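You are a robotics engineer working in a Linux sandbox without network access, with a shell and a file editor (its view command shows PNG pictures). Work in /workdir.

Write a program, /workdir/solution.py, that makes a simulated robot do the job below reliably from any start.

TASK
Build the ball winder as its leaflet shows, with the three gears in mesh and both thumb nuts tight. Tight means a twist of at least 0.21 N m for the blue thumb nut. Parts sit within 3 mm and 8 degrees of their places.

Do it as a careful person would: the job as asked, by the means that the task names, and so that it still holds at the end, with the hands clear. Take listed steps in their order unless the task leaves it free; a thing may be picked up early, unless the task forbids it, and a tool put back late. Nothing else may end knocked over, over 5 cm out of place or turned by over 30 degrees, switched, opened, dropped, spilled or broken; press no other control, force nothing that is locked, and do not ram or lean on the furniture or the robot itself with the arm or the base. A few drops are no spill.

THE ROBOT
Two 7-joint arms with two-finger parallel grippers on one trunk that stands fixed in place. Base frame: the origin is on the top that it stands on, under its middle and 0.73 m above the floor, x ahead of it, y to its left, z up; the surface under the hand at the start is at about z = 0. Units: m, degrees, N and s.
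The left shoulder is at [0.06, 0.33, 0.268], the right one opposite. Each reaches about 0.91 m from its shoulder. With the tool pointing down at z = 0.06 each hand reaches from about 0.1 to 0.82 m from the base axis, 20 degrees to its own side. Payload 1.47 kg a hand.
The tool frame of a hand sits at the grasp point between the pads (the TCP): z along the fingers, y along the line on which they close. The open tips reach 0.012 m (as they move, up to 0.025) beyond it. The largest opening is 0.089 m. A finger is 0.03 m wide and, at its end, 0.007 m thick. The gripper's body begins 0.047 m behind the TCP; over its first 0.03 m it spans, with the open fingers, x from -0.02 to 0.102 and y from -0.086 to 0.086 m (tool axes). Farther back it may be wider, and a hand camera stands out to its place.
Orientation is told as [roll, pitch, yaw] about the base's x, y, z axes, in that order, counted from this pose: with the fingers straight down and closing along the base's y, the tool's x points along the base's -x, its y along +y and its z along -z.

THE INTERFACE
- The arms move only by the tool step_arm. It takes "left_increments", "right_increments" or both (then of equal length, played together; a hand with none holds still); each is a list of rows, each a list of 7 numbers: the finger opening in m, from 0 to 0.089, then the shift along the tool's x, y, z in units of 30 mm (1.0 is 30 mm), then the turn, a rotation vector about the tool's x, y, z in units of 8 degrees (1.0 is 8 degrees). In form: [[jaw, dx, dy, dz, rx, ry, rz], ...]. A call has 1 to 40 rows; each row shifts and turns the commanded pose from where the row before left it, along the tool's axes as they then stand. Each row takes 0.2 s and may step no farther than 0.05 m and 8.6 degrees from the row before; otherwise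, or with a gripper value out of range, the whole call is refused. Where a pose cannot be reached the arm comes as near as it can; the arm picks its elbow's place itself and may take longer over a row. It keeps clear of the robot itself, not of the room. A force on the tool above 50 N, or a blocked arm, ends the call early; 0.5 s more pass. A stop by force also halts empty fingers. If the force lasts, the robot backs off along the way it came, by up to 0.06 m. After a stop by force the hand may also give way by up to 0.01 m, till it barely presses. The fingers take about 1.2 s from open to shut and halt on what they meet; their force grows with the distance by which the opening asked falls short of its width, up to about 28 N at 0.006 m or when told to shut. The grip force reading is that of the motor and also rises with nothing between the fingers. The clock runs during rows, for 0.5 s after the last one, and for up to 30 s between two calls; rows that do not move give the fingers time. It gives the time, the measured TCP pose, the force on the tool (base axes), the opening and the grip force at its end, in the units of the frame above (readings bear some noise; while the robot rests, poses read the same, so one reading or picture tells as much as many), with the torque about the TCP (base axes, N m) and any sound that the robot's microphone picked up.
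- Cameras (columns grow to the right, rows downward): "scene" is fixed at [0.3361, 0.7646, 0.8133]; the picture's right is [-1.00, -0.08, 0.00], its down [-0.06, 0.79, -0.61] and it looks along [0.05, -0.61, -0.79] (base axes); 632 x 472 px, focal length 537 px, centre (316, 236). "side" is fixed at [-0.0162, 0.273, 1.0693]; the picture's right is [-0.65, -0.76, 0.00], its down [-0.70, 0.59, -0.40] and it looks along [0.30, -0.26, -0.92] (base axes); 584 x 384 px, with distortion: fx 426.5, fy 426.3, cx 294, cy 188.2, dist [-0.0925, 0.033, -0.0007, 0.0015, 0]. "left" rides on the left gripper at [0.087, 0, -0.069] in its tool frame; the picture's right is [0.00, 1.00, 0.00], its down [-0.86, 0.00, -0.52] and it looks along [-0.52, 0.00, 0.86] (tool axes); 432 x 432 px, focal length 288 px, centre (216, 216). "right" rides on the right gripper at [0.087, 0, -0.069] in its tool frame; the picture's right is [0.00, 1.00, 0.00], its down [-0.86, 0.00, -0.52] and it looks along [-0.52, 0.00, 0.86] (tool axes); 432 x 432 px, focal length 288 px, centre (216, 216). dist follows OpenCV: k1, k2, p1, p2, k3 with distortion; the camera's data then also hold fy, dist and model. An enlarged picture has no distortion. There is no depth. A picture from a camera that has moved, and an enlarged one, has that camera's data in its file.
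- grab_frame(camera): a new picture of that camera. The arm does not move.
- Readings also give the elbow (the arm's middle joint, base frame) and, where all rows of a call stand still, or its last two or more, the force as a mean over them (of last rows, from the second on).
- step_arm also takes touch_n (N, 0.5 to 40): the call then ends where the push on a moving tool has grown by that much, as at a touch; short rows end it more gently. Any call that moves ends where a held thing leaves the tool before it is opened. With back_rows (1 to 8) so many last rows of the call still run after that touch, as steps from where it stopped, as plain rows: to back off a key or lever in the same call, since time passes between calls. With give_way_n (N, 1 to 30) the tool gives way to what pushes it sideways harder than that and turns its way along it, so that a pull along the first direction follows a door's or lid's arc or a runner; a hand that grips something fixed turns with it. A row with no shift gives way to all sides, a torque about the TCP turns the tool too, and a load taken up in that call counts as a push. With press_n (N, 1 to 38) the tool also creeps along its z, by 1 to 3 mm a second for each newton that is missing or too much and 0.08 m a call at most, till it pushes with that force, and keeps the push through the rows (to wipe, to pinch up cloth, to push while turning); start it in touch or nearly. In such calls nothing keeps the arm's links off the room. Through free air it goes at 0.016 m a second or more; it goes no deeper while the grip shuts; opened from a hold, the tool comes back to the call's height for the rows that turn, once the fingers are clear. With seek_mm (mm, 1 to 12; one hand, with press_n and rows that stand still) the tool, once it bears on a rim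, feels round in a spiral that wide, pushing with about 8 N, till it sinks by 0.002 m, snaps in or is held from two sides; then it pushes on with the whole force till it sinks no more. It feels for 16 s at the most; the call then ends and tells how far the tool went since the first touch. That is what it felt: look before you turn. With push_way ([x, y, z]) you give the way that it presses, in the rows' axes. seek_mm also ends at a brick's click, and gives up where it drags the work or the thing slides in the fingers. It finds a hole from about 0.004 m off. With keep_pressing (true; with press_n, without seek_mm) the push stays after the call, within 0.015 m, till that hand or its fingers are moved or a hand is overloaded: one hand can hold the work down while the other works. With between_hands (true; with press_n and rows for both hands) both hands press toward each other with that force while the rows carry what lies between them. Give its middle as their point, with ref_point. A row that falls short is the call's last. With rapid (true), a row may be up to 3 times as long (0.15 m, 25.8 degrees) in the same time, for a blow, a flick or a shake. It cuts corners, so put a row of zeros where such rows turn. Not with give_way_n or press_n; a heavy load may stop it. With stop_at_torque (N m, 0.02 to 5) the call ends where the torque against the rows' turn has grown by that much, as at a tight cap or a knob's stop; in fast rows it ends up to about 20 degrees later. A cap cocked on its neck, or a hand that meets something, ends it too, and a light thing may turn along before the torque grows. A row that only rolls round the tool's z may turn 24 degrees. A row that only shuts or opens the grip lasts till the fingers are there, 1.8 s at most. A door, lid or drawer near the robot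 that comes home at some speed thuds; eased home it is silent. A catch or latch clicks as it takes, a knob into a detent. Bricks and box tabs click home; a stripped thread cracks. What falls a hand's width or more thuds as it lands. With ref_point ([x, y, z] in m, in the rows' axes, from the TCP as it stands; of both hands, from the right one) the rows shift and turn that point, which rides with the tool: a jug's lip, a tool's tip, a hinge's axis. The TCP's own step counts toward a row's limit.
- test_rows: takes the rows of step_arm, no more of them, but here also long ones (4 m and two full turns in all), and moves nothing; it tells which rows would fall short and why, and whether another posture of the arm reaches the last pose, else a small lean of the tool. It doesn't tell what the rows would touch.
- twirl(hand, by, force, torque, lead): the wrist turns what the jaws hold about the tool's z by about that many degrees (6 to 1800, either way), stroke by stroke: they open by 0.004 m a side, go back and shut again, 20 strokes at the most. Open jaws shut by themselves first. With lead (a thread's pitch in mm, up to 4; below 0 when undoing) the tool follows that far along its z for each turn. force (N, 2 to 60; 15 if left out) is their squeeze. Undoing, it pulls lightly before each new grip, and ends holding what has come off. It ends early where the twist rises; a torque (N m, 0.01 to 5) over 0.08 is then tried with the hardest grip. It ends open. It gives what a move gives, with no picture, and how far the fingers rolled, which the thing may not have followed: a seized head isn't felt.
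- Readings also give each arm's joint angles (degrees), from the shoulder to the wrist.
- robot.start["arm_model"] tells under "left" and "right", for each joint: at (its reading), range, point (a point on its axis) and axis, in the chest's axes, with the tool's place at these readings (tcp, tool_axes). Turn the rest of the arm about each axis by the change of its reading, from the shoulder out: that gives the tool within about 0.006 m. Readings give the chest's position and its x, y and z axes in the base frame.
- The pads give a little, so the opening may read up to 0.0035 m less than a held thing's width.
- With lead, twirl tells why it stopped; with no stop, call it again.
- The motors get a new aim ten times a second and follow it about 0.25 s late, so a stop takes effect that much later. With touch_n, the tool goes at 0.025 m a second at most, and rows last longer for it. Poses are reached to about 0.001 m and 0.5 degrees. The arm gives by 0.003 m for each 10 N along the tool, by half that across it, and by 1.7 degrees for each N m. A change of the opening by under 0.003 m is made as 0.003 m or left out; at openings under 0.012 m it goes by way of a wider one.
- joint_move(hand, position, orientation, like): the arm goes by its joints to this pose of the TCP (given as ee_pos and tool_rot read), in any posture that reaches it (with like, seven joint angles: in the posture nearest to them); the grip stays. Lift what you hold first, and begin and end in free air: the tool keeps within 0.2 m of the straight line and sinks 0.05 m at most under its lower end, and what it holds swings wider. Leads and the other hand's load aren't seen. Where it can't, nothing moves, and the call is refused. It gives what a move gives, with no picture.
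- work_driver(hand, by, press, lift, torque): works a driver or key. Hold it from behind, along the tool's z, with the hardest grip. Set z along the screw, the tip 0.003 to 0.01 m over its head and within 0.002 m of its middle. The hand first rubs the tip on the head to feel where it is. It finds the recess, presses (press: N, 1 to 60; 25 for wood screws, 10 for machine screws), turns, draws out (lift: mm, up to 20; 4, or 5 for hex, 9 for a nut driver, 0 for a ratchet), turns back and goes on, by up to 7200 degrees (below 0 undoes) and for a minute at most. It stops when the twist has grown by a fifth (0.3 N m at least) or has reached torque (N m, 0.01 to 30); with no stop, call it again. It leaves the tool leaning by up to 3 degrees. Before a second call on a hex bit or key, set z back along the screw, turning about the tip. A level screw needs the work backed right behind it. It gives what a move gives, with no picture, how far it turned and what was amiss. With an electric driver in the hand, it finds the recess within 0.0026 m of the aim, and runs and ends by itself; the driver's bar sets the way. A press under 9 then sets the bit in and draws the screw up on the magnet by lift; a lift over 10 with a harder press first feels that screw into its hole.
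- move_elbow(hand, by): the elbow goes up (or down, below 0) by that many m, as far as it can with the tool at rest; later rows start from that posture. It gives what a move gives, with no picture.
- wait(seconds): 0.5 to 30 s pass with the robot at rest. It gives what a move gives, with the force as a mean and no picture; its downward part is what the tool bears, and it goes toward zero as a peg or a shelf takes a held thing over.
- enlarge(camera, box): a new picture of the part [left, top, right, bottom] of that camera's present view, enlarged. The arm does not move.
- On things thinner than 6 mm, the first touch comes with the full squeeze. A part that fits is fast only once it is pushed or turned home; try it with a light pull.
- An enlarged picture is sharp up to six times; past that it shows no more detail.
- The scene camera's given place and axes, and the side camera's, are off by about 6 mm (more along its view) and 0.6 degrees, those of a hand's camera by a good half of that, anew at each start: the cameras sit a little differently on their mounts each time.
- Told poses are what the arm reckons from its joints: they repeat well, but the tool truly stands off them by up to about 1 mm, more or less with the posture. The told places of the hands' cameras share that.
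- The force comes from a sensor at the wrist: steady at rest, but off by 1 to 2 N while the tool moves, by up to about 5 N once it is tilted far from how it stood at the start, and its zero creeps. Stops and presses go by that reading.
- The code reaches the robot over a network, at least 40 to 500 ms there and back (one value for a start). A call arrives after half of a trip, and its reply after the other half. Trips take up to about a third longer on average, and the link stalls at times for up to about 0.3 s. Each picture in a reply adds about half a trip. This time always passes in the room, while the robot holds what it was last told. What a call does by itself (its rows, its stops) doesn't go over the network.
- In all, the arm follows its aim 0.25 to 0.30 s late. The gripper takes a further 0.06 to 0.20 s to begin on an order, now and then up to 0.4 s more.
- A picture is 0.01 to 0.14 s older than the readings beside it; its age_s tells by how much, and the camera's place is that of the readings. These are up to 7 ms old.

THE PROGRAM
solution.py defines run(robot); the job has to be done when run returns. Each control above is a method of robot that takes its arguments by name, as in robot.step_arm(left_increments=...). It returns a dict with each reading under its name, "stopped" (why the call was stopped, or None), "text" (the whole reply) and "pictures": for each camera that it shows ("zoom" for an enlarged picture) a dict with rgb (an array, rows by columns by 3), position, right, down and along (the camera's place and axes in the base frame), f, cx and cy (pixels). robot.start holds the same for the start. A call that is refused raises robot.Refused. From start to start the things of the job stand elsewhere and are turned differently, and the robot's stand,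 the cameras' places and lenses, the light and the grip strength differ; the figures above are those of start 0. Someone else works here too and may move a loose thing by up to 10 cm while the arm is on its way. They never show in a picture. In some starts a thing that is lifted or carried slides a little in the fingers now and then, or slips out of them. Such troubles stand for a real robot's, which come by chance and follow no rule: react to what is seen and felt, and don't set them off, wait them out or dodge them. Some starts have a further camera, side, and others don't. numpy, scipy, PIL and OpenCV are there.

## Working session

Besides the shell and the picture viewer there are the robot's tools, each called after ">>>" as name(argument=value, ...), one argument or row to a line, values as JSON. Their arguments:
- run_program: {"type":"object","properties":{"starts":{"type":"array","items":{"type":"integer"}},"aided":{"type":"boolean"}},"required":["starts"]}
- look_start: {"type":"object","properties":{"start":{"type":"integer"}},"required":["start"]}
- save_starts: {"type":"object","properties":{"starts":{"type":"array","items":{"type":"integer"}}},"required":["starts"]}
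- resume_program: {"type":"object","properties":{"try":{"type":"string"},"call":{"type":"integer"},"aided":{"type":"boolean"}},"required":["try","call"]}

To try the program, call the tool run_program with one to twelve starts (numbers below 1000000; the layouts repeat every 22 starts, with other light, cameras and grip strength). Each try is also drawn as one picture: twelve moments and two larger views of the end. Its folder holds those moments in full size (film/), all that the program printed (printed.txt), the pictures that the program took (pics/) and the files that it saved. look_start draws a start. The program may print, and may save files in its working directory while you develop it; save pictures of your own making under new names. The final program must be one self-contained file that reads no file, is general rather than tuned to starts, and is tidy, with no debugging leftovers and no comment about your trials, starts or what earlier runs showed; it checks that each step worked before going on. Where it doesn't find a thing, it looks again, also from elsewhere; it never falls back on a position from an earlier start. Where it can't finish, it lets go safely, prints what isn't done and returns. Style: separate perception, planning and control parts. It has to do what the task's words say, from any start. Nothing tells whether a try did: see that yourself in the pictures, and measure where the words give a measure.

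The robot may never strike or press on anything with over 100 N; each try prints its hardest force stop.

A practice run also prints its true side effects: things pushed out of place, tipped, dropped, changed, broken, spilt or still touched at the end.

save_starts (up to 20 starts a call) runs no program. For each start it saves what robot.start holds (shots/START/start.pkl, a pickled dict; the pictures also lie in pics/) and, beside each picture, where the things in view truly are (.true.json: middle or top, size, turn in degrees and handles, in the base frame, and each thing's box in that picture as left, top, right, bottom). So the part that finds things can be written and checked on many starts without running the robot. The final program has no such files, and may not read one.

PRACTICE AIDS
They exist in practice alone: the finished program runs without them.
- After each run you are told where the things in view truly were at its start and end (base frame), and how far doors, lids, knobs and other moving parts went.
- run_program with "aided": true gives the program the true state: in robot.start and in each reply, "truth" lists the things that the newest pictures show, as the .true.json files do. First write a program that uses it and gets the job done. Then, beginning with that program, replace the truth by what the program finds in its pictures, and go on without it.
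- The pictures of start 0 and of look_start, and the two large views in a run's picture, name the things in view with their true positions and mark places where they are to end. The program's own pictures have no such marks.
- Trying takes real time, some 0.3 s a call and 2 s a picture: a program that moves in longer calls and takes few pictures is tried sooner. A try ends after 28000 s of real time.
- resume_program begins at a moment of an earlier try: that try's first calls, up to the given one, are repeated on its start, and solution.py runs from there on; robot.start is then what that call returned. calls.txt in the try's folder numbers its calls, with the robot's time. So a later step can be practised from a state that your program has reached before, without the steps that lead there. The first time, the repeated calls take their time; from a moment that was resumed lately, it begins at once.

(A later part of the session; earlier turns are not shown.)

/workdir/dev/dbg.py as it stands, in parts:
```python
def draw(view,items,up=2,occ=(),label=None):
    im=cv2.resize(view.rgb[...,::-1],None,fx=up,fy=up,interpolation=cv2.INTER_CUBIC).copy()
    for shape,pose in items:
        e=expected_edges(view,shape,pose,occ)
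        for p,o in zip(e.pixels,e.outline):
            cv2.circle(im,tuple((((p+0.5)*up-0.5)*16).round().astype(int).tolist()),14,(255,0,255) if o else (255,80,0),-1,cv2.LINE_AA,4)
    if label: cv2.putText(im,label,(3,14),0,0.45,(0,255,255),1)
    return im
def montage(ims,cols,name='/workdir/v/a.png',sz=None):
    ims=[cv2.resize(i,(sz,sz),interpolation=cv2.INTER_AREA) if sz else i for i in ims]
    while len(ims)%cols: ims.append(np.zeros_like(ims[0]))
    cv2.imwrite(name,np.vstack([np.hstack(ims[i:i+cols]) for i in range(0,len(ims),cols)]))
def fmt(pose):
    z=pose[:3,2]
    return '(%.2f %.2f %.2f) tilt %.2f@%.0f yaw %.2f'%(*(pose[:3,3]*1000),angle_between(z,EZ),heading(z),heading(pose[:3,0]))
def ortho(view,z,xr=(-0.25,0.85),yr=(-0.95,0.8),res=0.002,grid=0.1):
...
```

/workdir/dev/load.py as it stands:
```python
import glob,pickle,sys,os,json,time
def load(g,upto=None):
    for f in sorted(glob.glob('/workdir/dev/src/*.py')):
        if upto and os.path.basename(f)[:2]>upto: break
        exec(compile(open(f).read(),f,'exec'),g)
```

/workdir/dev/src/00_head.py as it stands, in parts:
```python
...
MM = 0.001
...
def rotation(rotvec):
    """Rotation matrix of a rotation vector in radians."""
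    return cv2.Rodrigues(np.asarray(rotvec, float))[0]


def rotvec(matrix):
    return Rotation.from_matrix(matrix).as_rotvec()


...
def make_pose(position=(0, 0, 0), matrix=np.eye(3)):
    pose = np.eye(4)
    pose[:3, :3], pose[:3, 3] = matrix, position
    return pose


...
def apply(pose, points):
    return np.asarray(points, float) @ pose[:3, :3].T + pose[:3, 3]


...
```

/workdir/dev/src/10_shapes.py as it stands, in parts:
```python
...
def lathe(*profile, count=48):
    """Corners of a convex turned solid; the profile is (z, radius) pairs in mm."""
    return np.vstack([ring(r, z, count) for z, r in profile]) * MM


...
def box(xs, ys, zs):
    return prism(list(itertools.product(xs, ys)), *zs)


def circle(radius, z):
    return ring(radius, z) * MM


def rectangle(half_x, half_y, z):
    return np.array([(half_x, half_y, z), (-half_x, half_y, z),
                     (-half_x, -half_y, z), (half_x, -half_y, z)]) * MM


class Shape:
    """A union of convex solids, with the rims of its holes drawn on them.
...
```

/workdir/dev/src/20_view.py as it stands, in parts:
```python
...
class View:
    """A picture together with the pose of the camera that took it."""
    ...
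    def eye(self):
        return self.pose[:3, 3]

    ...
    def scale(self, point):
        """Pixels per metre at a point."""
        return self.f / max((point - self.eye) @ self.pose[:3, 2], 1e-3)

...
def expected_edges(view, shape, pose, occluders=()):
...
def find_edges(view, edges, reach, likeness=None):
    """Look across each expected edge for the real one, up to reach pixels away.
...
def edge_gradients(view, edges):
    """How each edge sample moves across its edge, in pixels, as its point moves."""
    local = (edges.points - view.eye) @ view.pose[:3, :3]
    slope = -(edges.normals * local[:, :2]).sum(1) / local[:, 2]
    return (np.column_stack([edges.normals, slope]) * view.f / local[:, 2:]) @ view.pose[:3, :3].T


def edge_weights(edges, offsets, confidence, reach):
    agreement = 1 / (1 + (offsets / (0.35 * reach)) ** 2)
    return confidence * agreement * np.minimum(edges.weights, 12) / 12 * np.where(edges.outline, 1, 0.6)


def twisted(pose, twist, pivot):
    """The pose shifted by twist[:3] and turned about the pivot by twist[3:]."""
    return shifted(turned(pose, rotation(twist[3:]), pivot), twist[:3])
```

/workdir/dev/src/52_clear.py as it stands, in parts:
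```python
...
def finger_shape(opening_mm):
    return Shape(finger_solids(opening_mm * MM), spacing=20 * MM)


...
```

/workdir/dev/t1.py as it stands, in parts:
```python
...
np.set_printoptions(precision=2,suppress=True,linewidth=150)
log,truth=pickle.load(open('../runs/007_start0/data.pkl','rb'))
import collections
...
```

View /workdir/v/a.png

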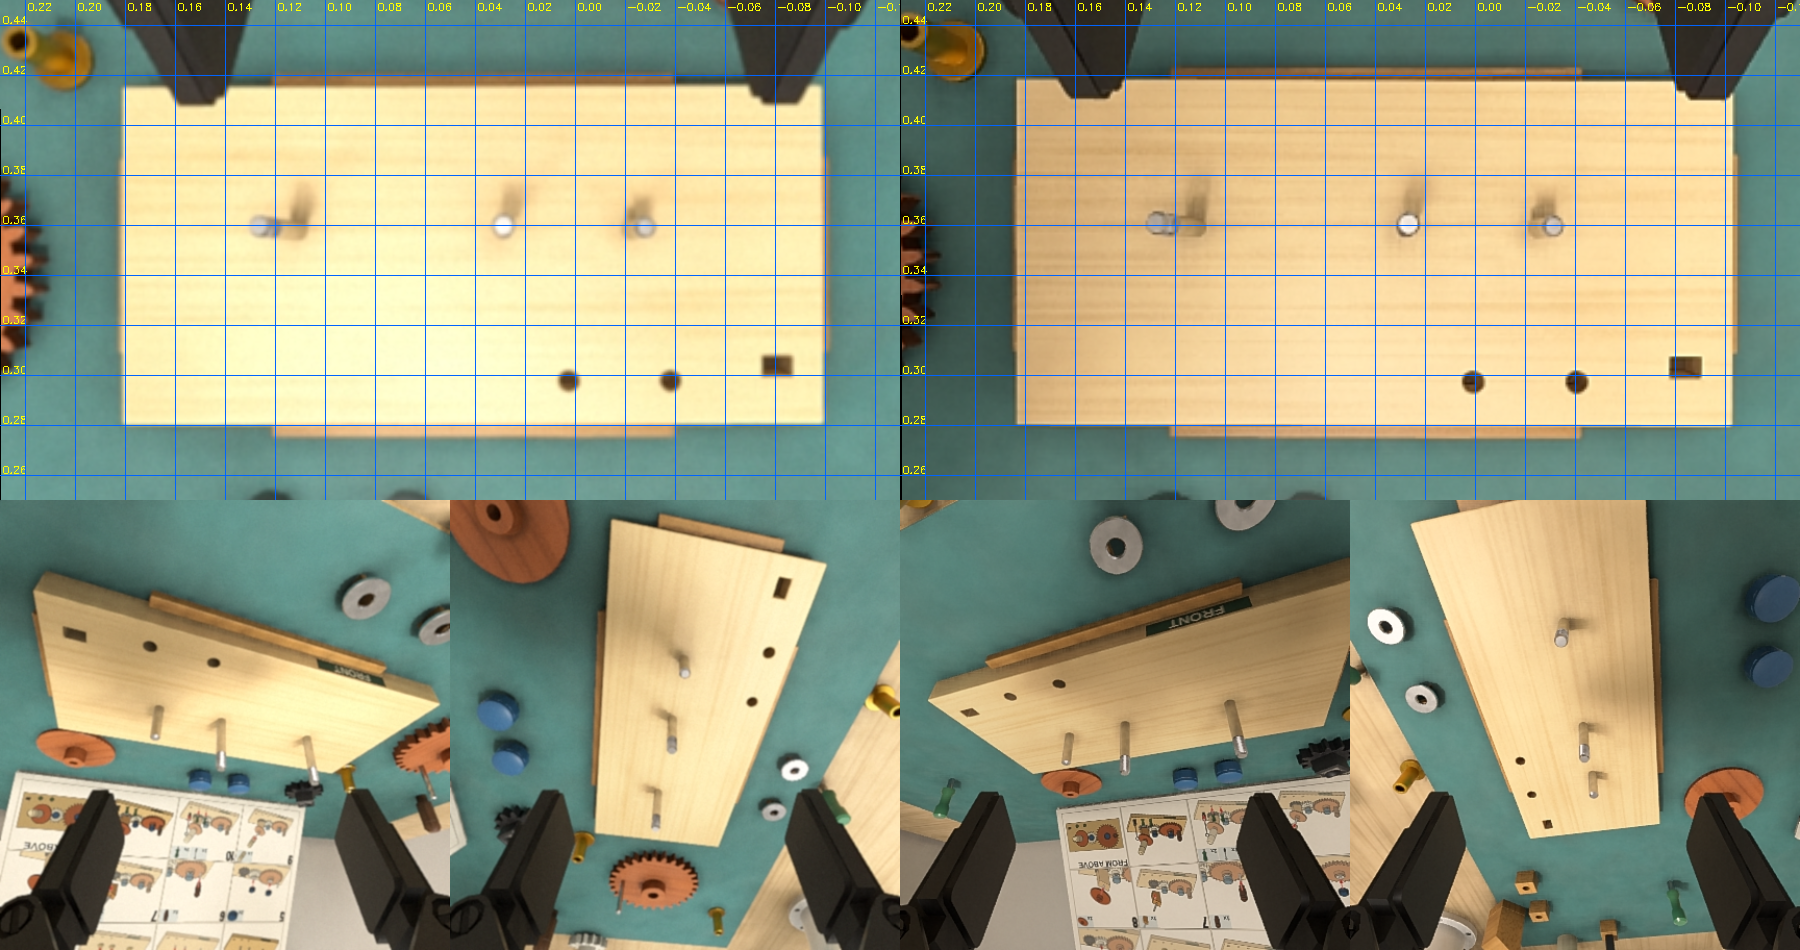

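```bash
cd /workdir/dev; cat > ba.py <<'E'
from scipy.spatial import cKDTree
class BA:
    """dev bundle adjustment: shapes (fn, params), objects (shape name, pose), observations"""
    def __init__(s):
        s.shapes={};s.objs={};s.obs=[];s.mount={};s.wob={};s.fixed=set();s.level=set();s.wob_sigma=(0.5e-3,np.radians(0.06));s.fixmount=False
    def shape(s,name,fn,**p): s.shapes[name]=[fn,p,fn(**p)]
    def add(s,obj,view,hand,group,occ=()):
        s.mount.setdefault(hand,np.eye(4)); s.wob.setdefault(group,np.zeros(6)); s.obs.append((obj,view,hand,group,occ))
    def setviews(s):
        for obj,v,h,g,occ in s.obs:
            v.pose=twisted(v.told@s.mount[h],s.wob[g],v.tool[:3,3])
    def step(s,reach_mm,free_shape=True,verbose=False,minreach=2):
        idx={};n=0
        def alloc(k,m):
            nonlocal n; idx[k]=slice(n,n+m);n+=m
        for h in s.mount: alloc(('m',h),6)
        for g in s.wob: alloc(('w',g),6)
        for o in s.objs: alloc(('o',o),6)
        D={}
        if free_shape:
            for name,(fn,p,sh) in s.shapes.items():
                for k in p:
                    if (name,k) in s.fixed: continue
                    q=dict(p);q[k]+=0.004;sh2=fn(**q)
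                    d,j=cKDTree(sh2.points).query(sh.points)
                    dd=(sh2.points[j]-sh.points)/0.004; dd[d>0.02e-3]=0
                    D[name,k]=dd;alloc(('s',name,k),1)
        H=np.zeros((n,n));b=np.zeros(n);s.setviews();s.stats=[]
        for obj,v,h,g,occ in s.obs:
            name,pose=s.objs[obj];sh=s.shapes[name][2]
            c=apply(pose,sh.middle)
            e=expected_edges(v,sh,pose,occ)
            if len(e.index)<5: continue
            reach=max(minreach,reach_mm*MM*v.scale(c))
            off,conf=find_edges(v,e,reach);w=edge_weights(e,off,conf,reach)/0.5**2/4
            G=edge_gradients(v,e);J=np.zeros((len(off),n))
            J[:,idx['o',obj]]=np.hstack([G,np.cross(e.points-c,G)])
            J[:,idx['w',g]]=-np.hstack([G,np.cross(e.points-v.tool[:3,3],G)])
            Rc=v.pose[:3,:3]
            J[:,idx['m',h]]=-np.hstack([G@Rc,np.cross(e.points-v.eye,G)@Rc])
            for (nm,k),dd in D.items():
                if nm==name: J[:,idx['s',nm,k].start]=((dd[e.index]@pose[:3,:3].T)*G).sum(1)
            H+=J.T@(J*w[:,None]);b+=J.T@(w*off)
            s.stats.append((obj,h,g,np.sqrt((w*off**2).sum()/w.sum()),(conf*(abs(off)<1)).mean()))
        for k,sl in idx.items():
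            I=np.arange(sl.start,sl.stop)
            if k[0]=='w':
                p=1/np.repeat(s.wob_sigma,3)**2;H[I,I]+=p;b[I]-=p*s.wob[k[1]]
            elif k[0]=='s': H[I,I]+=1/0.5**2
            elif k[0]=='m': H[I,I]+=1/np.repeat([5e-3,0.01],3)**2*(1e9 if s.fixmount else 1)
            else:
                H[I,I]+=1/np.repeat([5e-3,0.05],3)**2
                if k[1] in s.level: H[I[3:5],I[3:5]]+=1e12
        x=np.linalg.solve(H,b);s.cov=np.linalg.inv(H);s.idx=idx
        for k,sl in idx.items():
            d=x[sl]
            if k[0]=='w': s.wob[k[1]]=s.wob[k[1]]+d
            elif k[0]=='m': s.mount[k[1]]=s.mount[k[1]]@make_pose(d[:3],rotation(d[3:]))
            elif k[0]=='o':
                name,pose=s.objs[k[1]];s.objs[k[1]]=(name,twisted(pose,d,apply(pose,s.shapes[name][2].middle)))
            else: s.shapes[k[1]][1][k[2]]+=float(np.clip(d[0],-1,1))
        if free_shape:
            for name,e in s.shapes.items(): e[2]=e[0](**e[1])
        s.setviews()
    def report(s):
        for name,(fn,p,sh) in s.shapes.items(): print(name,', '.join(f'{k}={v:.2f}' for k,v in p.items()))
        for o,(name,pose) in s.objs.items(): print(o,fmt(pose))
        for h,m in s.mount.items(): print(h,m[:3,3]*1000,np.degrees(rotvec(m[:3,:3])),'+-',np.sqrt(np.diag(s.cov)[s.idx['m',h]])*np.repeat([1000,57.3],3))
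def moved(c,x,y,z=0): return c+np.array([x,y,z])*MM
def base_fn(hx,hy,t,ax,y1,y2,y3,h1,h3,r,c,px,p1,p2,pr,gx,gy,ghx,ghy):
    sol=[box((-hx,hx),(-hy,hy),(-t,0))]
    for y,h in ((y1,h1),(y2,h1),(y3,h3)):
        sol.append(moved(lathe((0,r),(h-c,r),(h,r-c)),ax,y))
    return Shape(sol,[moved(circle(pr,0),px,p1),moved(circle(pr,0),px,p2),moved(rectangle(ghx,ghy,0),gx,gy)],spacing=3*MM)
def fingers_occ(tool,opening): return [(finger_shape(int(round(opening/MM))),tool)]
E
cat > t2.py <<'E'
from load import *; load(globals()); exec(open('dbg.py').read()); exec(open('ba.py').read())
np.set_printoptions(precision=2,suppress=True,linewidth=150)
log,truth=pickle.load(open('../runs/007_start0/data.pkl','rb'))
B=BA()
B.shape('base',base_fn,hx=68,hy=140,t=20,ax=12,y1=71.5,y2=-12.5,y3=-64.5,h1=48,h3=30,r=4,c=1,px=-50,p1=-38,p2=-78,pr=4.3,gx=-44,gy=-121,ghx=4.3,ghy=6.3)
B.objs['base']=('base',make_pose([0.348,0.041,0.029]))
g=0
for name,h,pic,tool,q,op in log:
    if name=='base': g+=1
    if name in('base','holes'): B.add('base',View(pic),h,g,fingers_occ(tool,op))
for r in (8,8,6,6,4,3): B.step(r,False)
for r in (3,3,2,2,1,1,.5,.5,.3,.3): B.step(r)
B.report()
for g,w in B.wob.items(): print(g,w[:3]*1000,np.degrees(w[3:]))
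print([('%.2f %.2f'%s[3:]) for s in B.stats])
pickle.dump((B.mount,B.objs['base'][1]),open('mount0.pkl','wb'))
montage([draw(o[1],[(B.shapes['base'][2],B.objs['base'][1])],1.45,o[4]) for o in B.obs[12:24:2][1:4]+B.obs[13:24:2][3:]],3)
E
python3 t2.py
```

```text
base hx=68.07, hy=141.13, t=18.08, ax=9.79, y1=69.96, y2=-12.57, y3=-63.94, h1=45.04, h3=28.41, r=3.81, c=1.01, px=-50.62, p1=-38.98, p2=-79.84, pr=4.26, gx=-44.78, gy=-122.64, ghx=4.31, ghy=6.23
base (344.73 39.41 29.59) tilt 0.12@121 yaw -0.01
right [-2.36 -4.15 -0.94] [-0.19  0.09  0.12] +- [0.41 0.45 0.68 0.06 0.08 0.1 ]
left [-0.   -3.35  5.17] [ 0.26 -0.22 -0.16] +- [0.39 0.44 0.68 0.06 0.07 0.1 ]
1 [-0.26 -0.12 -0.37] [-0.01 -0.01  0.01]
2 [ 0.02 -0.02  0.19] [ 0.01 -0.02  0.  ]
3 [ 0.18 -0.14  0.08] [-0.01 -0.03  0.  ]
4 [-0.07 -0.09  0.12] [-0.01 -0.01 -0.03]
5 [-0.34 -0.31 -0.07] [-0.01  0.03  0.01]
6 [ 0.16 -0.2   0.17] [-0.03  0.03  0.  ]
7 [ 0.23  0.24 -0.27] [ 0.02 -0.02  0.02]
8 [0.14 0.2  0.05] [ 0.02 -0.02  0.01]
9 [0.15 0.18 0.24] [ 0.   -0.01 -0.  ]
10 [-0.14  0.25 -0.01] [ 0.02 -0.   -0.01]
11 [-0.1   0.43  0.27] [0.01 0.02 0.  ]
12 [ 0.02 -0.41 -0.41] [ 0.01  0.03 -0.02]
['0.41 0.72', '0.31 0.91', '0.30 0.77', '0.31 0.78', '0.43 0.69', '0.38 0.72', '0.42 0.66', '0.40 0.72', '0.30 0.73', '0.30 0.86', '0.32 0.69', '0.25 0.75', '0.31 0.84', '0.26 0.93', '0.26 0.81', '0.29 0.83', '0.38 0.71', '0.32 0.80', '0.39 0.74', '0.21 0.81', '0.24 0.85', '0.24 0.79', '0.27 0.72', '0.18 0.76']
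```

View /workdir/v/a.png

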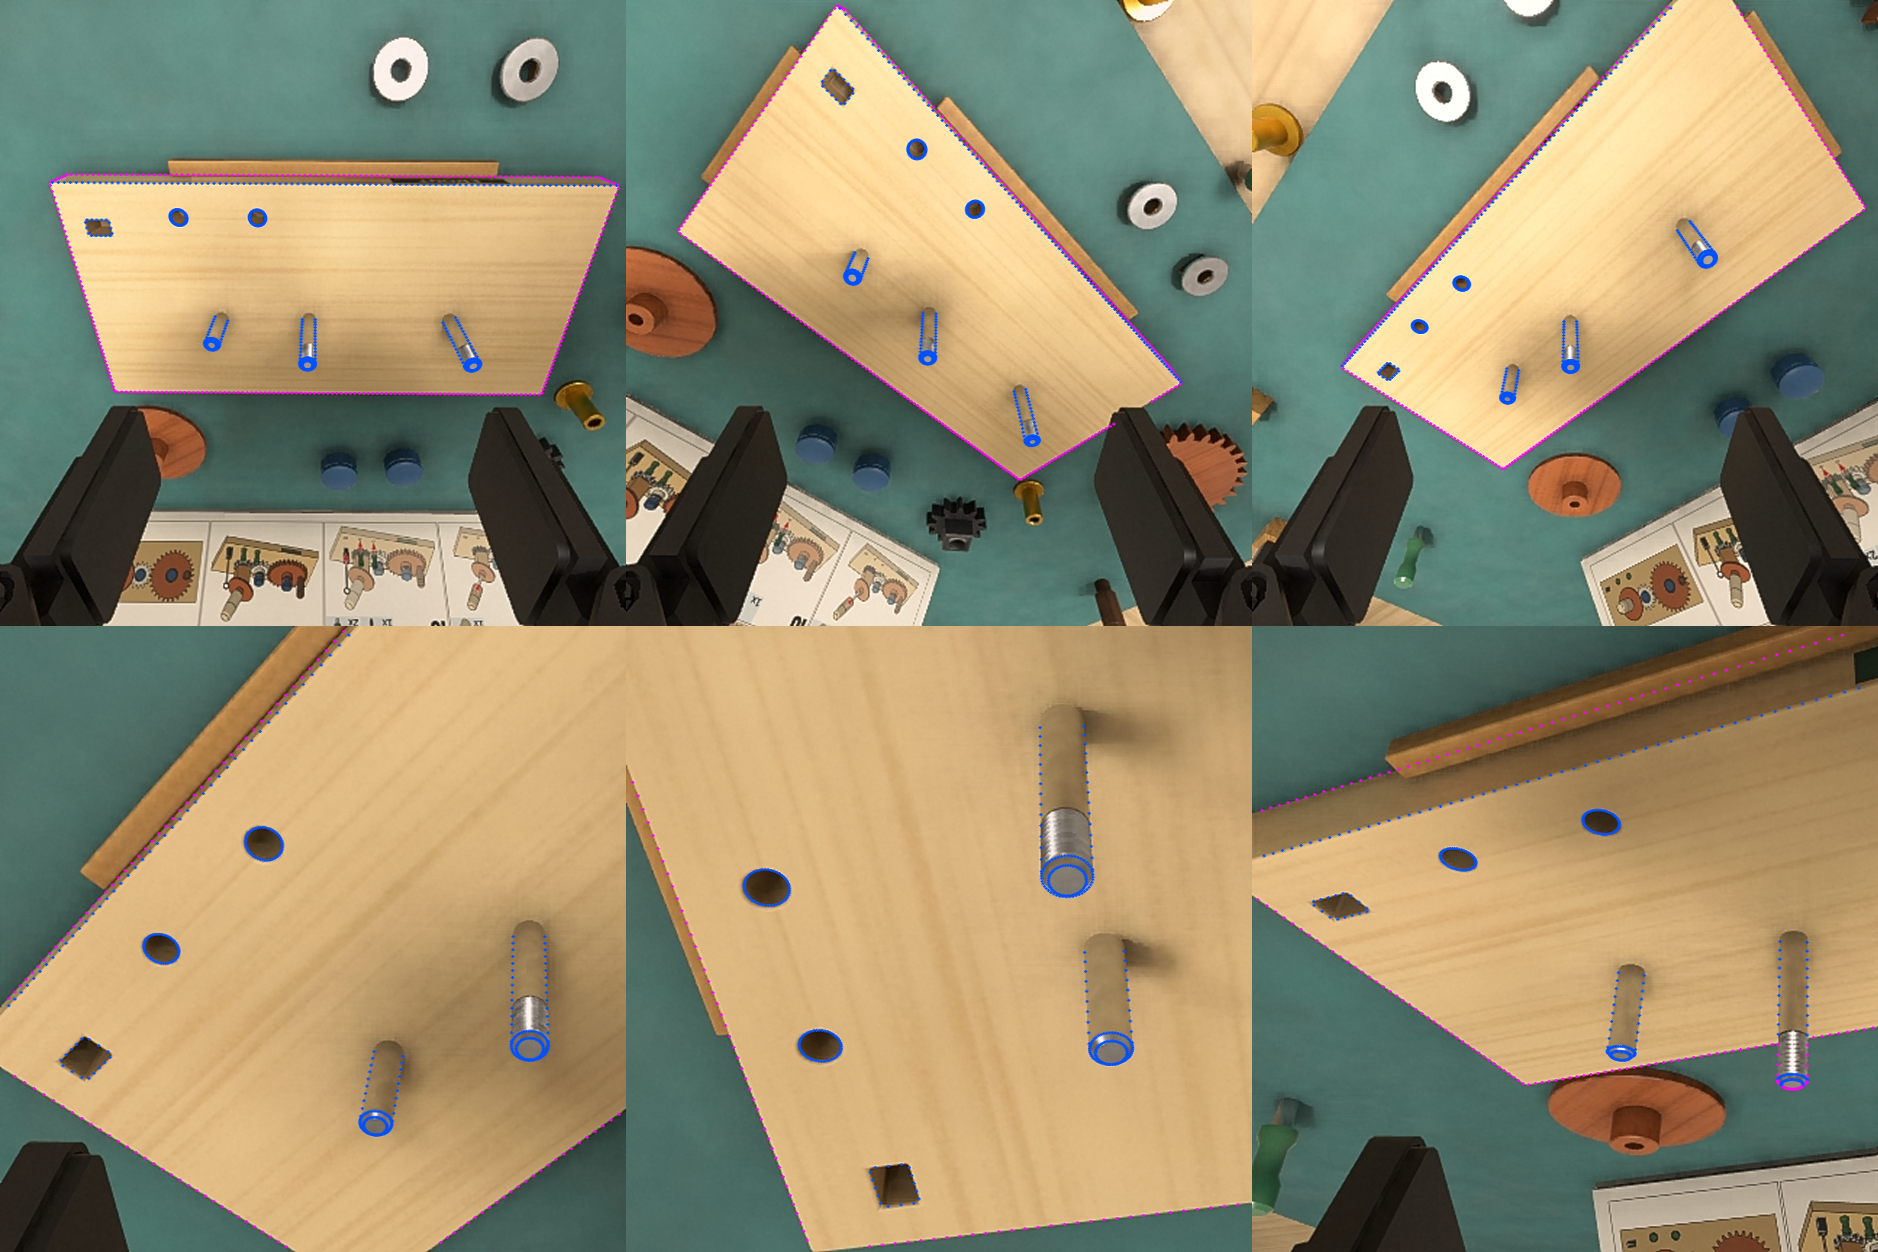

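```bash
cd /workdir; ls; ls dev dev/src; wc -l dev/src/*; cat dev/src/00_head.py dev/src/10_shapes.py dev/src/20_view.py
```

```text
dev
pics
runs
shots
solution.py
start0
v
dev:
ba.py
build.py
dbg.py
gv.py
kin_test.py
lib0.py
load.py
m.py
mont.py
mount0.pkl
src
t1.py
t2.py
tab.py
x_collect.py

dev/src:
00_head.py
10_shapes.py
20_view.py
50_arm.py
52_clear.py
54_route.py
70_hand.py
   94 dev/src/00_head.py
  135 dev/src/10_shapes.py
  149 dev/src/20_view.py
  115 dev/src/50_arm.py
  108 dev/src/52_clear.py
  126 dev/src/54_route.py
  100 dev/src/70_hand.py
  827 total
"""Build the ball winder from its kit with the two-arm robot.

The file is laid out in five parts:

  KIT         the shapes of the parts and where they sit on the base
  PERCEPTION  finding and measuring things in the hand cameras' pictures
  PLANNING    arm kinematics, clearances, choice of grips and viewpoints
  CONTROL     moving the hands, gripping, setting in, screwing
  JOB         the leaflet's steps, each one checked before the next

Lengths are in metres and angles in degrees.  A pose is a 4 x 4 matrix in the
robot's base frame unless its name says otherwise.
"""
import functools
import itertools
from dataclasses import dataclass, field

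import cv2
import numpy as np
from scipy.spatial import ConvexHull
from scipy.spatial.transform import Rotation

MM = 0.001
EX, EY, EZ = np.eye(3)
HANDS = ("left", "right")


def unit(v):
    v = np.asarray(v, float)
    return v / np.maximum(np.linalg.norm(v, axis=-1, keepdims=True), 1e-12)


def rotation(rotvec):
    """Rotation matrix of a rotation vector in radians."""
    return cv2.Rodrigues(np.asarray(rotvec, float))[0]


def rotvec(matrix):
    return Rotation.from_matrix(matrix).as_rotvec()


def turn(axis, degrees):
    return rotation(unit(axis) * np.radians(degrees))


def swing(a, b):
    """The shortest rotation that takes direction a to direction b."""
    axis = np.cross(unit(a), unit(b))
    if np.linalg.norm(axis) < 1e-9:
        axis = np.cross(a, EX if abs(unit(a)[0]) < 0.9 else EY)
    return turn(axis, angle_between(a, b))


def angle_between(a, b):
    return float(np.degrees(np.arccos(np.clip(unit(a) @ unit(b), -1, 1))))


def heading(v):
    return float(np.degrees(np.arctan2(v[1], v[0])))


def wrap(degrees, period=360.0):
    return (degrees + period / 2) % period - period / 2


def make_pose(position=(0, 0, 0), matrix=np.eye(3)):
    pose = np.eye(4)
    pose[:3, :3], pose[:3, 3] = matrix, position
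    return pose


def inverse(pose):
    return make_pose(-pose[:3, :3].T @ pose[:3, 3], pose[:3, :3].T)


def apply(pose, points):
    return np.asarray(points, float) @ pose[:3, :3].T + pose[:3, 3]


def shifted(pose, shift):
    return make_pose(pose[:3, 3] + shift, pose[:3, :3])


def turned(pose, matrix, pivot):
    return make_pose(pivot + matrix @ (pose[:3, 3] - pivot), matrix @ pose[:3, :3])


def spun(pose, degrees):
    """The pose turned about its own z axis."""
    return pose @ make_pose(matrix=turn(EZ, degrees))


def distance(a, b):
    return float(np.linalg.norm(np.asarray(a) - np.asarray(b)))


# =============================================================================
# KIT
# =============================================================================

def ring(radius, z, count=48):
    a = np.arange(count) * 2 * np.pi / count
    return np.stack([radius * np.cos(a), radius * np.sin(a), np.full(count, z)], 1)


def lathe(*profile, count=48):
    """Corners of a convex turned solid; the profile is (z, radius) pairs in mm."""
    return np.vstack([ring(r, z, count) for z, r in profile]) * MM


def prism(outline, bottom, top):
    """Corners of an upright convex prism; sizes in mm."""
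    return np.array([(x, y, z) for x, y in outline for z in (bottom, top)], float) * MM


def box(xs, ys, zs):
    return prism(list(itertools.product(xs, ys)), *zs)


def circle(radius, z):
    return ring(radius, z) * MM


def rectangle(half_x, half_y, z):
    return np.array([(half_x, half_y, z), (-half_x, half_y, z),
                     (-half_x, -half_y, z), (half_x, -half_y, z)]) * MM


class Shape:
    """A union of convex solids, with the rims of its holes drawn on them.

    Each rim is a closed polygon that runs anticlockwise seen from outside.
    """

    def __init__(self, solids, rims=(), spacing=1.5 * MM):
        self.solids = [np.asarray(s, float) for s in solids]
        hulls = [ConvexHull(s) for s in self.solids]
        planes = [h.equations[np.unique(h.equations.round(5) + 0.0, axis=0, return_index=True)[1]]
                  for h in hulls]
        self.planes = np.vstack(planes)
        self.first_plane = np.cumsum([0] + [len(p) for p in planes[:-1]])
        self.corners = np.vstack(self.solids)
        self.low, self.high = self.corners.min(0), self.corners.max(0)
        self.middle = (self.low + self.high) / 2
        self.reach = np.linalg.norm(self.corners - self.middle, axis=1).max()
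        edges = [self._hull_edges(h) for h in hulls] + [self._rim_edges(r) for r in rims]
        self._sample_edges(*(np.concatenate(e) for e in zip(*edges)), spacing)

    @staticmethod
    def _hull_edges(hull):
        face, corner = np.nonzero(hull.neighbors > np.arange(len(hull.neighbors))[:, None])
        left, right = hull.equations[face, :3], hull.equations[hull.neighbors[face, corner], :3]
        start = hull.points[hull.simplices[face, (corner + 1) % 3]]
        end = hull.points[hull.simplices[face, (corner + 2) % 3]]
        bent = (left * right).sum(1) < 0.9999
        return start[bent], end[bent], left[bent], right[bent]

    @staticmethod
    def _rim_edges(rim):
        normal = np.tile(unit(np.cross(rim[1] - rim[0], rim[2] - rim[1])), (len(rim), 1))
        return rim, np.roll(rim, -1, axis=0), normal, normal

    def _sample_edges(self, start, end, left, right, spacing):
        length = np.linalg.norm(end - start, axis=1)
        count = np.ceil(length / spacing + 0.0137).astype(int)
        edge = np.repeat(np.arange(len(count)), count)
        along = (np.concatenate([np.arange(n) for n in count]) + 0.5) / count[edge]
        points = start[edge] + along[:, None] * (end - start)[edge]
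        left, right = left[edge], right[edge]
        bend = (left * right).sum(1)
        is_rim = bend > 0.99999
        buried = np.zeros(len(points), bool)
        for out, into in ((left, right), (right, left)):
            slide = unit(out - into * bend[:, None])
            buried |= self.depth(points + 0.1 * MM * slide - 0.002 * MM * into) > 0
        keep = is_rim | ~buried
        self.points, self.left, self.right = points[keep], left[keep], right[keep]
        self.tangents = unit(end - start)[edge][keep]
        self.lengths = (length / count)[edge][keep]
        self.sharp = (is_rim | (bend < np.cos(np.radians(25))))[keep]

    def depth(self, points):
        """How far inside the shape each point lies; below zero outside."""
        heights = points @ self.planes[:, :3].T + self.planes[:, 3]
        return -np.maximum.reduceat(heights, self.first_plane, axis=1).min(1)

    def crossings(self, eye, points, margin):
        """Whether the shape lies before, and whether behind, each point seen from the eye."""
        normals = self.planes[:, :3].T.astype(np.float32)
        room = -(eye @ normals + self.planes[:, 3] - margin).astype(np.float32)
        rate = (points - eye).astype(np.float32) @ normals
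        at = room / np.where(np.abs(rate) < 1e-12, 1e-12, rate)
        enter = np.maximum.reduceat(np.where(rate < 0, at, 0), self.first_plane, axis=1)
        leave = np.minimum.reduceat(np.where(rate < 0, 9, at), self.first_plane, axis=1)
        hit = enter < leave
        return (hit & (enter < 1)).any(1), (hit & (leave > 1)).any(1)

    def visible_edges(self, eye):
        """The edge samples seen from the eye, and for each whether it is on the outline."""
        sight = eye - self.points
        left, right = (self.left * sight).sum(1) > 0, (self.right * sight).sum(1) > 0
        index = np.flatnonzero((left != right) | (left & right & self.sharp))
        before, behind = self.crossings(eye, self.points[index], -0.04 * MM)
        outline = (left != right)[index] & ~behind
        return index[~before], outline[~before]


@dataclass
class Block:
    """A box, or a cylinder about its z axis, that the robot has to keep clear of."""
    pose: np.ndarray
    half: tuple
    round: bool = False
    padding: float = 0.0

    def at(self, pose, padding=0.0):
        return Block(pose @ self.pose, self.half, self.round, self.padding + padding)


def slab(xs, ys, zs):
    """A box between these limits in mm."""
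    limits = np.array([xs, ys, zs]) * MM
    return Block(make_pose(limits.mean(1)), tuple(np.ptp(limits, axis=1) / 2))


def drum(radius, bottom, top, x=0.0, y=0.0):
    """An upright cylinder; sizes in mm."""
    centre = np.array([x, y, (bottom + top) / 2]) * MM
    return Block(make_pose(centre), (radius * MM, radius * MM, (top - bottom) / 2 * MM), True)


# =============================================================================
# PERCEPTION
# =============================================================================

CAMERA_IN_TOOL = make_pose([0.087, 0, -0.069],
                           np.array([[0, 1, 0], unit([-0.8556, 0, -0.5177]),
                                     unit([-0.5177, 0, 0.8556])]).T)
EDGE_COLOURS = np.array([[0.2, 0.35, 0.15], [0.9, -0.9, 0], [0.4, 0.4, -0.8]], np.float32)


class View:
    """A picture together with the pose of the camera that took it."""

    def __init__(self, picture, mount_error=np.eye(4)):
        self.rgb = picture["rgb"]
        self.f = picture["f"]
        self.centre = np.array([picture["cx"], picture["cy"]]) - 0.5
        self.size = np.array(self.rgb.shape[1::-1])
        axes = np.array([picture["right"], picture["down"], picture["along"]], float).T
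        self.told = make_pose(picture["position"], Rotation.from_matrix(axes).as_matrix())
        self.pose = self.told @ mount_error
        self._smoothed = {}

    @property
    def eye(self):
        return self.pose[:3, 3]

    @property
    def tool(self):
        return self.told @ inverse(CAMERA_IN_TOOL)

    def project(self, points):
        local = (np.asarray(points) - self.eye) @ self.pose[:3, :3]
        return self.centre + self.f * local[..., :2] / np.maximum(local[..., 2:], 1e-3)

    def rays(self, pixels):
        flat = (np.asarray(pixels, float) - self.centre) / self.f
        return unit(np.concatenate([flat, np.ones_like(flat[..., :1])], -1) @ self.pose[:3, :3].T)

    def on_level(self, pixels, z):
        rays = self.rays(pixels)
        return self.eye + rays * (z - self.eye[2]) / np.minimum(rays[..., 2:], -1e-3)

    def inside(self, pixels, border=2):
        return ((pixels >= border) & (pixels <= self.size - 1 - border)).all(-1)

    def scale(self, point):
        """Pixels per metre at a point."""
        return self.f / max((point - self.eye) @ self.pose[:3, 2], 1e-3)

    def smoothed(self, sigma):
        """The picture as brightness and two colour differences, blurred."""
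        if sigma not in self._smoothed:
            opponent = self.rgb.astype(np.float32) @ EDGE_COLOURS.T
            self._smoothed[sigma] = cv2.GaussianBlur(opponent, (0, 0), sigma)
        return self._smoothed[sigma]

    def mask(self, shape, pose):
        """The shape's silhouette."""
        mask = np.zeros(self.rgb.shape[:2], np.uint8)
        for solid in shape.solids:
            pixels = np.clip(self.project(apply(pose, solid)), -2000, 2000)
            cv2.fillConvexPoly(mask, cv2.convexHull((pixels * 8).round().astype(np.int32)), 1, shift=3)
        return mask


def sample(image, pixels):
    pixels = pixels.astype(np.float32)
    return cv2.remap(image, pixels[..., 0], pixels[..., 1], cv2.INTER_LINEAR,
                     borderMode=cv2.BORDER_REPLICATE)


@dataclass
class Edges:
    """The edges of a shape that one view should show."""
    index: np.ndarray      # which of the shape's edge samples
    points: np.ndarray
    pixels: np.ndarray
    normals: np.ndarray    # across the edge in the picture; outward on the outline
    outline: np.ndarray
    weights: np.ndarray    # length in pixels that each sample stands for


def expected_edges(view, shape, pose, occluders=()):
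    index, outline = shape.visible_edges(apply(inverse(pose), view.eye))
    points = apply(pose, shape.points[index])
    pixels = view.project(points)
    keep = view.inside(pixels, 3)
    for other, other_pose in occluders:
        local = inverse(other_pose)
        keep[keep] = ~other.crossings(apply(local, view.eye), apply(local, points[keep]), 0.3 * MM)[0]
    index, outline, points, pixels = index[keep], outline[keep], points[keep], pixels[keep]
    steps = (shape.tangents[index] * shape.lengths[index, None]) @ pose[:3, :3].T
    along = view.project(points + steps) - pixels
    normals = unit(along[:, ::-1] * [1, -1])
    outward = (shape.left[index] + shape.right[index]) @ pose[:3, :3].T
    flip = ((view.project(points + 0.1 * MM * outward) - pixels) * normals).sum(1) < 0
    normals[flip] *= -1
    return Edges(index, points, pixels, normals, outline, np.linalg.norm(along, axis=1))


def find_edges(view, edges, reach, likeness=None):
    """Look across each expected edge for the real one, up to reach pixels away.

    The likeness, if given, maps how well each pixel has the thing's colour.
    Returns the offsets in pixels and a confidence from 0 to 1.
    """
    step = 1.0 if reach > 5 else 0.5
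    offsets = np.arange(-reach - 2 * step, reach + 2.1 * step, step)
    line = edges.pixels[:, None] + offsets[:, None] * edges.normals[:, None]
    side = (edges.normals[:, ::-1] * [1, -1])[:, None]
    image = view.smoothed(1.5 if reach > 5 else 0.9)
    before, after = sample(image, line - 1.2 * side), sample(image, line + 1.2 * side)
    colours = (before + after) / 2
    contrast = np.sqrt(60 / (colours[:, 1:-1, 0] + 25))
    across = np.linalg.norm(colours[:, 2:] - colours[:, :-2], axis=2) / (2 * step) * contrast
    lengthways = np.linalg.norm(after - before, axis=2)[:, 1:-1] / 2.4 * contrast
    low, peak, high = across[:, :-2], across[:, 1:-1], across[:, 2:]
    strength = np.maximum(peak - 1.5 * lengthways[:, 1:-1], 0)
    quality = np.where((peak >= low) & (peak > high), strength ** 2 / (strength ** 2 + 4.0), 0)
    merit = quality * (1 + strength) ** 0.3 * np.exp(-0.5 * (offsets[2:-2] / (0.6 * reach)) ** 2)
    if likeness is not None:
        gain = np.cumsum(sample(likeness, line) - 0.5, axis=1)[:, 2:-2] * step
        shortfall = gain.max(1, keepdims=True) - gain
        merit *= np.where(edges.outline[:, None], np.exp(-shortfall / 2.5), 1)
    best = merit.argmax(1)
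    rows = np.arange(len(best))
    low, peak, high = low[rows, best], peak[rows, best], high[rows, best]
    fraction = np.clip(0.5 * (low - high) / np.minimum(low - 2 * peak + high, -1e-6), -0.5, 0.5)
    return offsets[2:-2][best] + fraction * step, quality[rows, best]


def edge_gradients(view, edges):
    """How each edge sample moves across its edge, in pixels, as its point moves."""
    local = (edges.points - view.eye) @ view.pose[:3, :3]
    slope = -(edges.normals * local[:, :2]).sum(1) / local[:, 2]
    return (np.column_stack([edges.normals, slope]) * view.f / local[:, 2:]) @ view.pose[:3, :3].T


def edge_weights(edges, offsets, confidence, reach):
    agreement = 1 / (1 + (offsets / (0.35 * reach)) ** 2)
    return confidence * agreement * np.minimum(edges.weights, 12) / 12 * np.where(edges.outline, 1, 0.6)


def twisted(pose, twist, pivot):
    """The pose shifted by twist[:3] and turned about the pivot by twist[3:]."""
    return shifted(turned(pose, rotation(twist[3:]), pivot), twist[:3])
```

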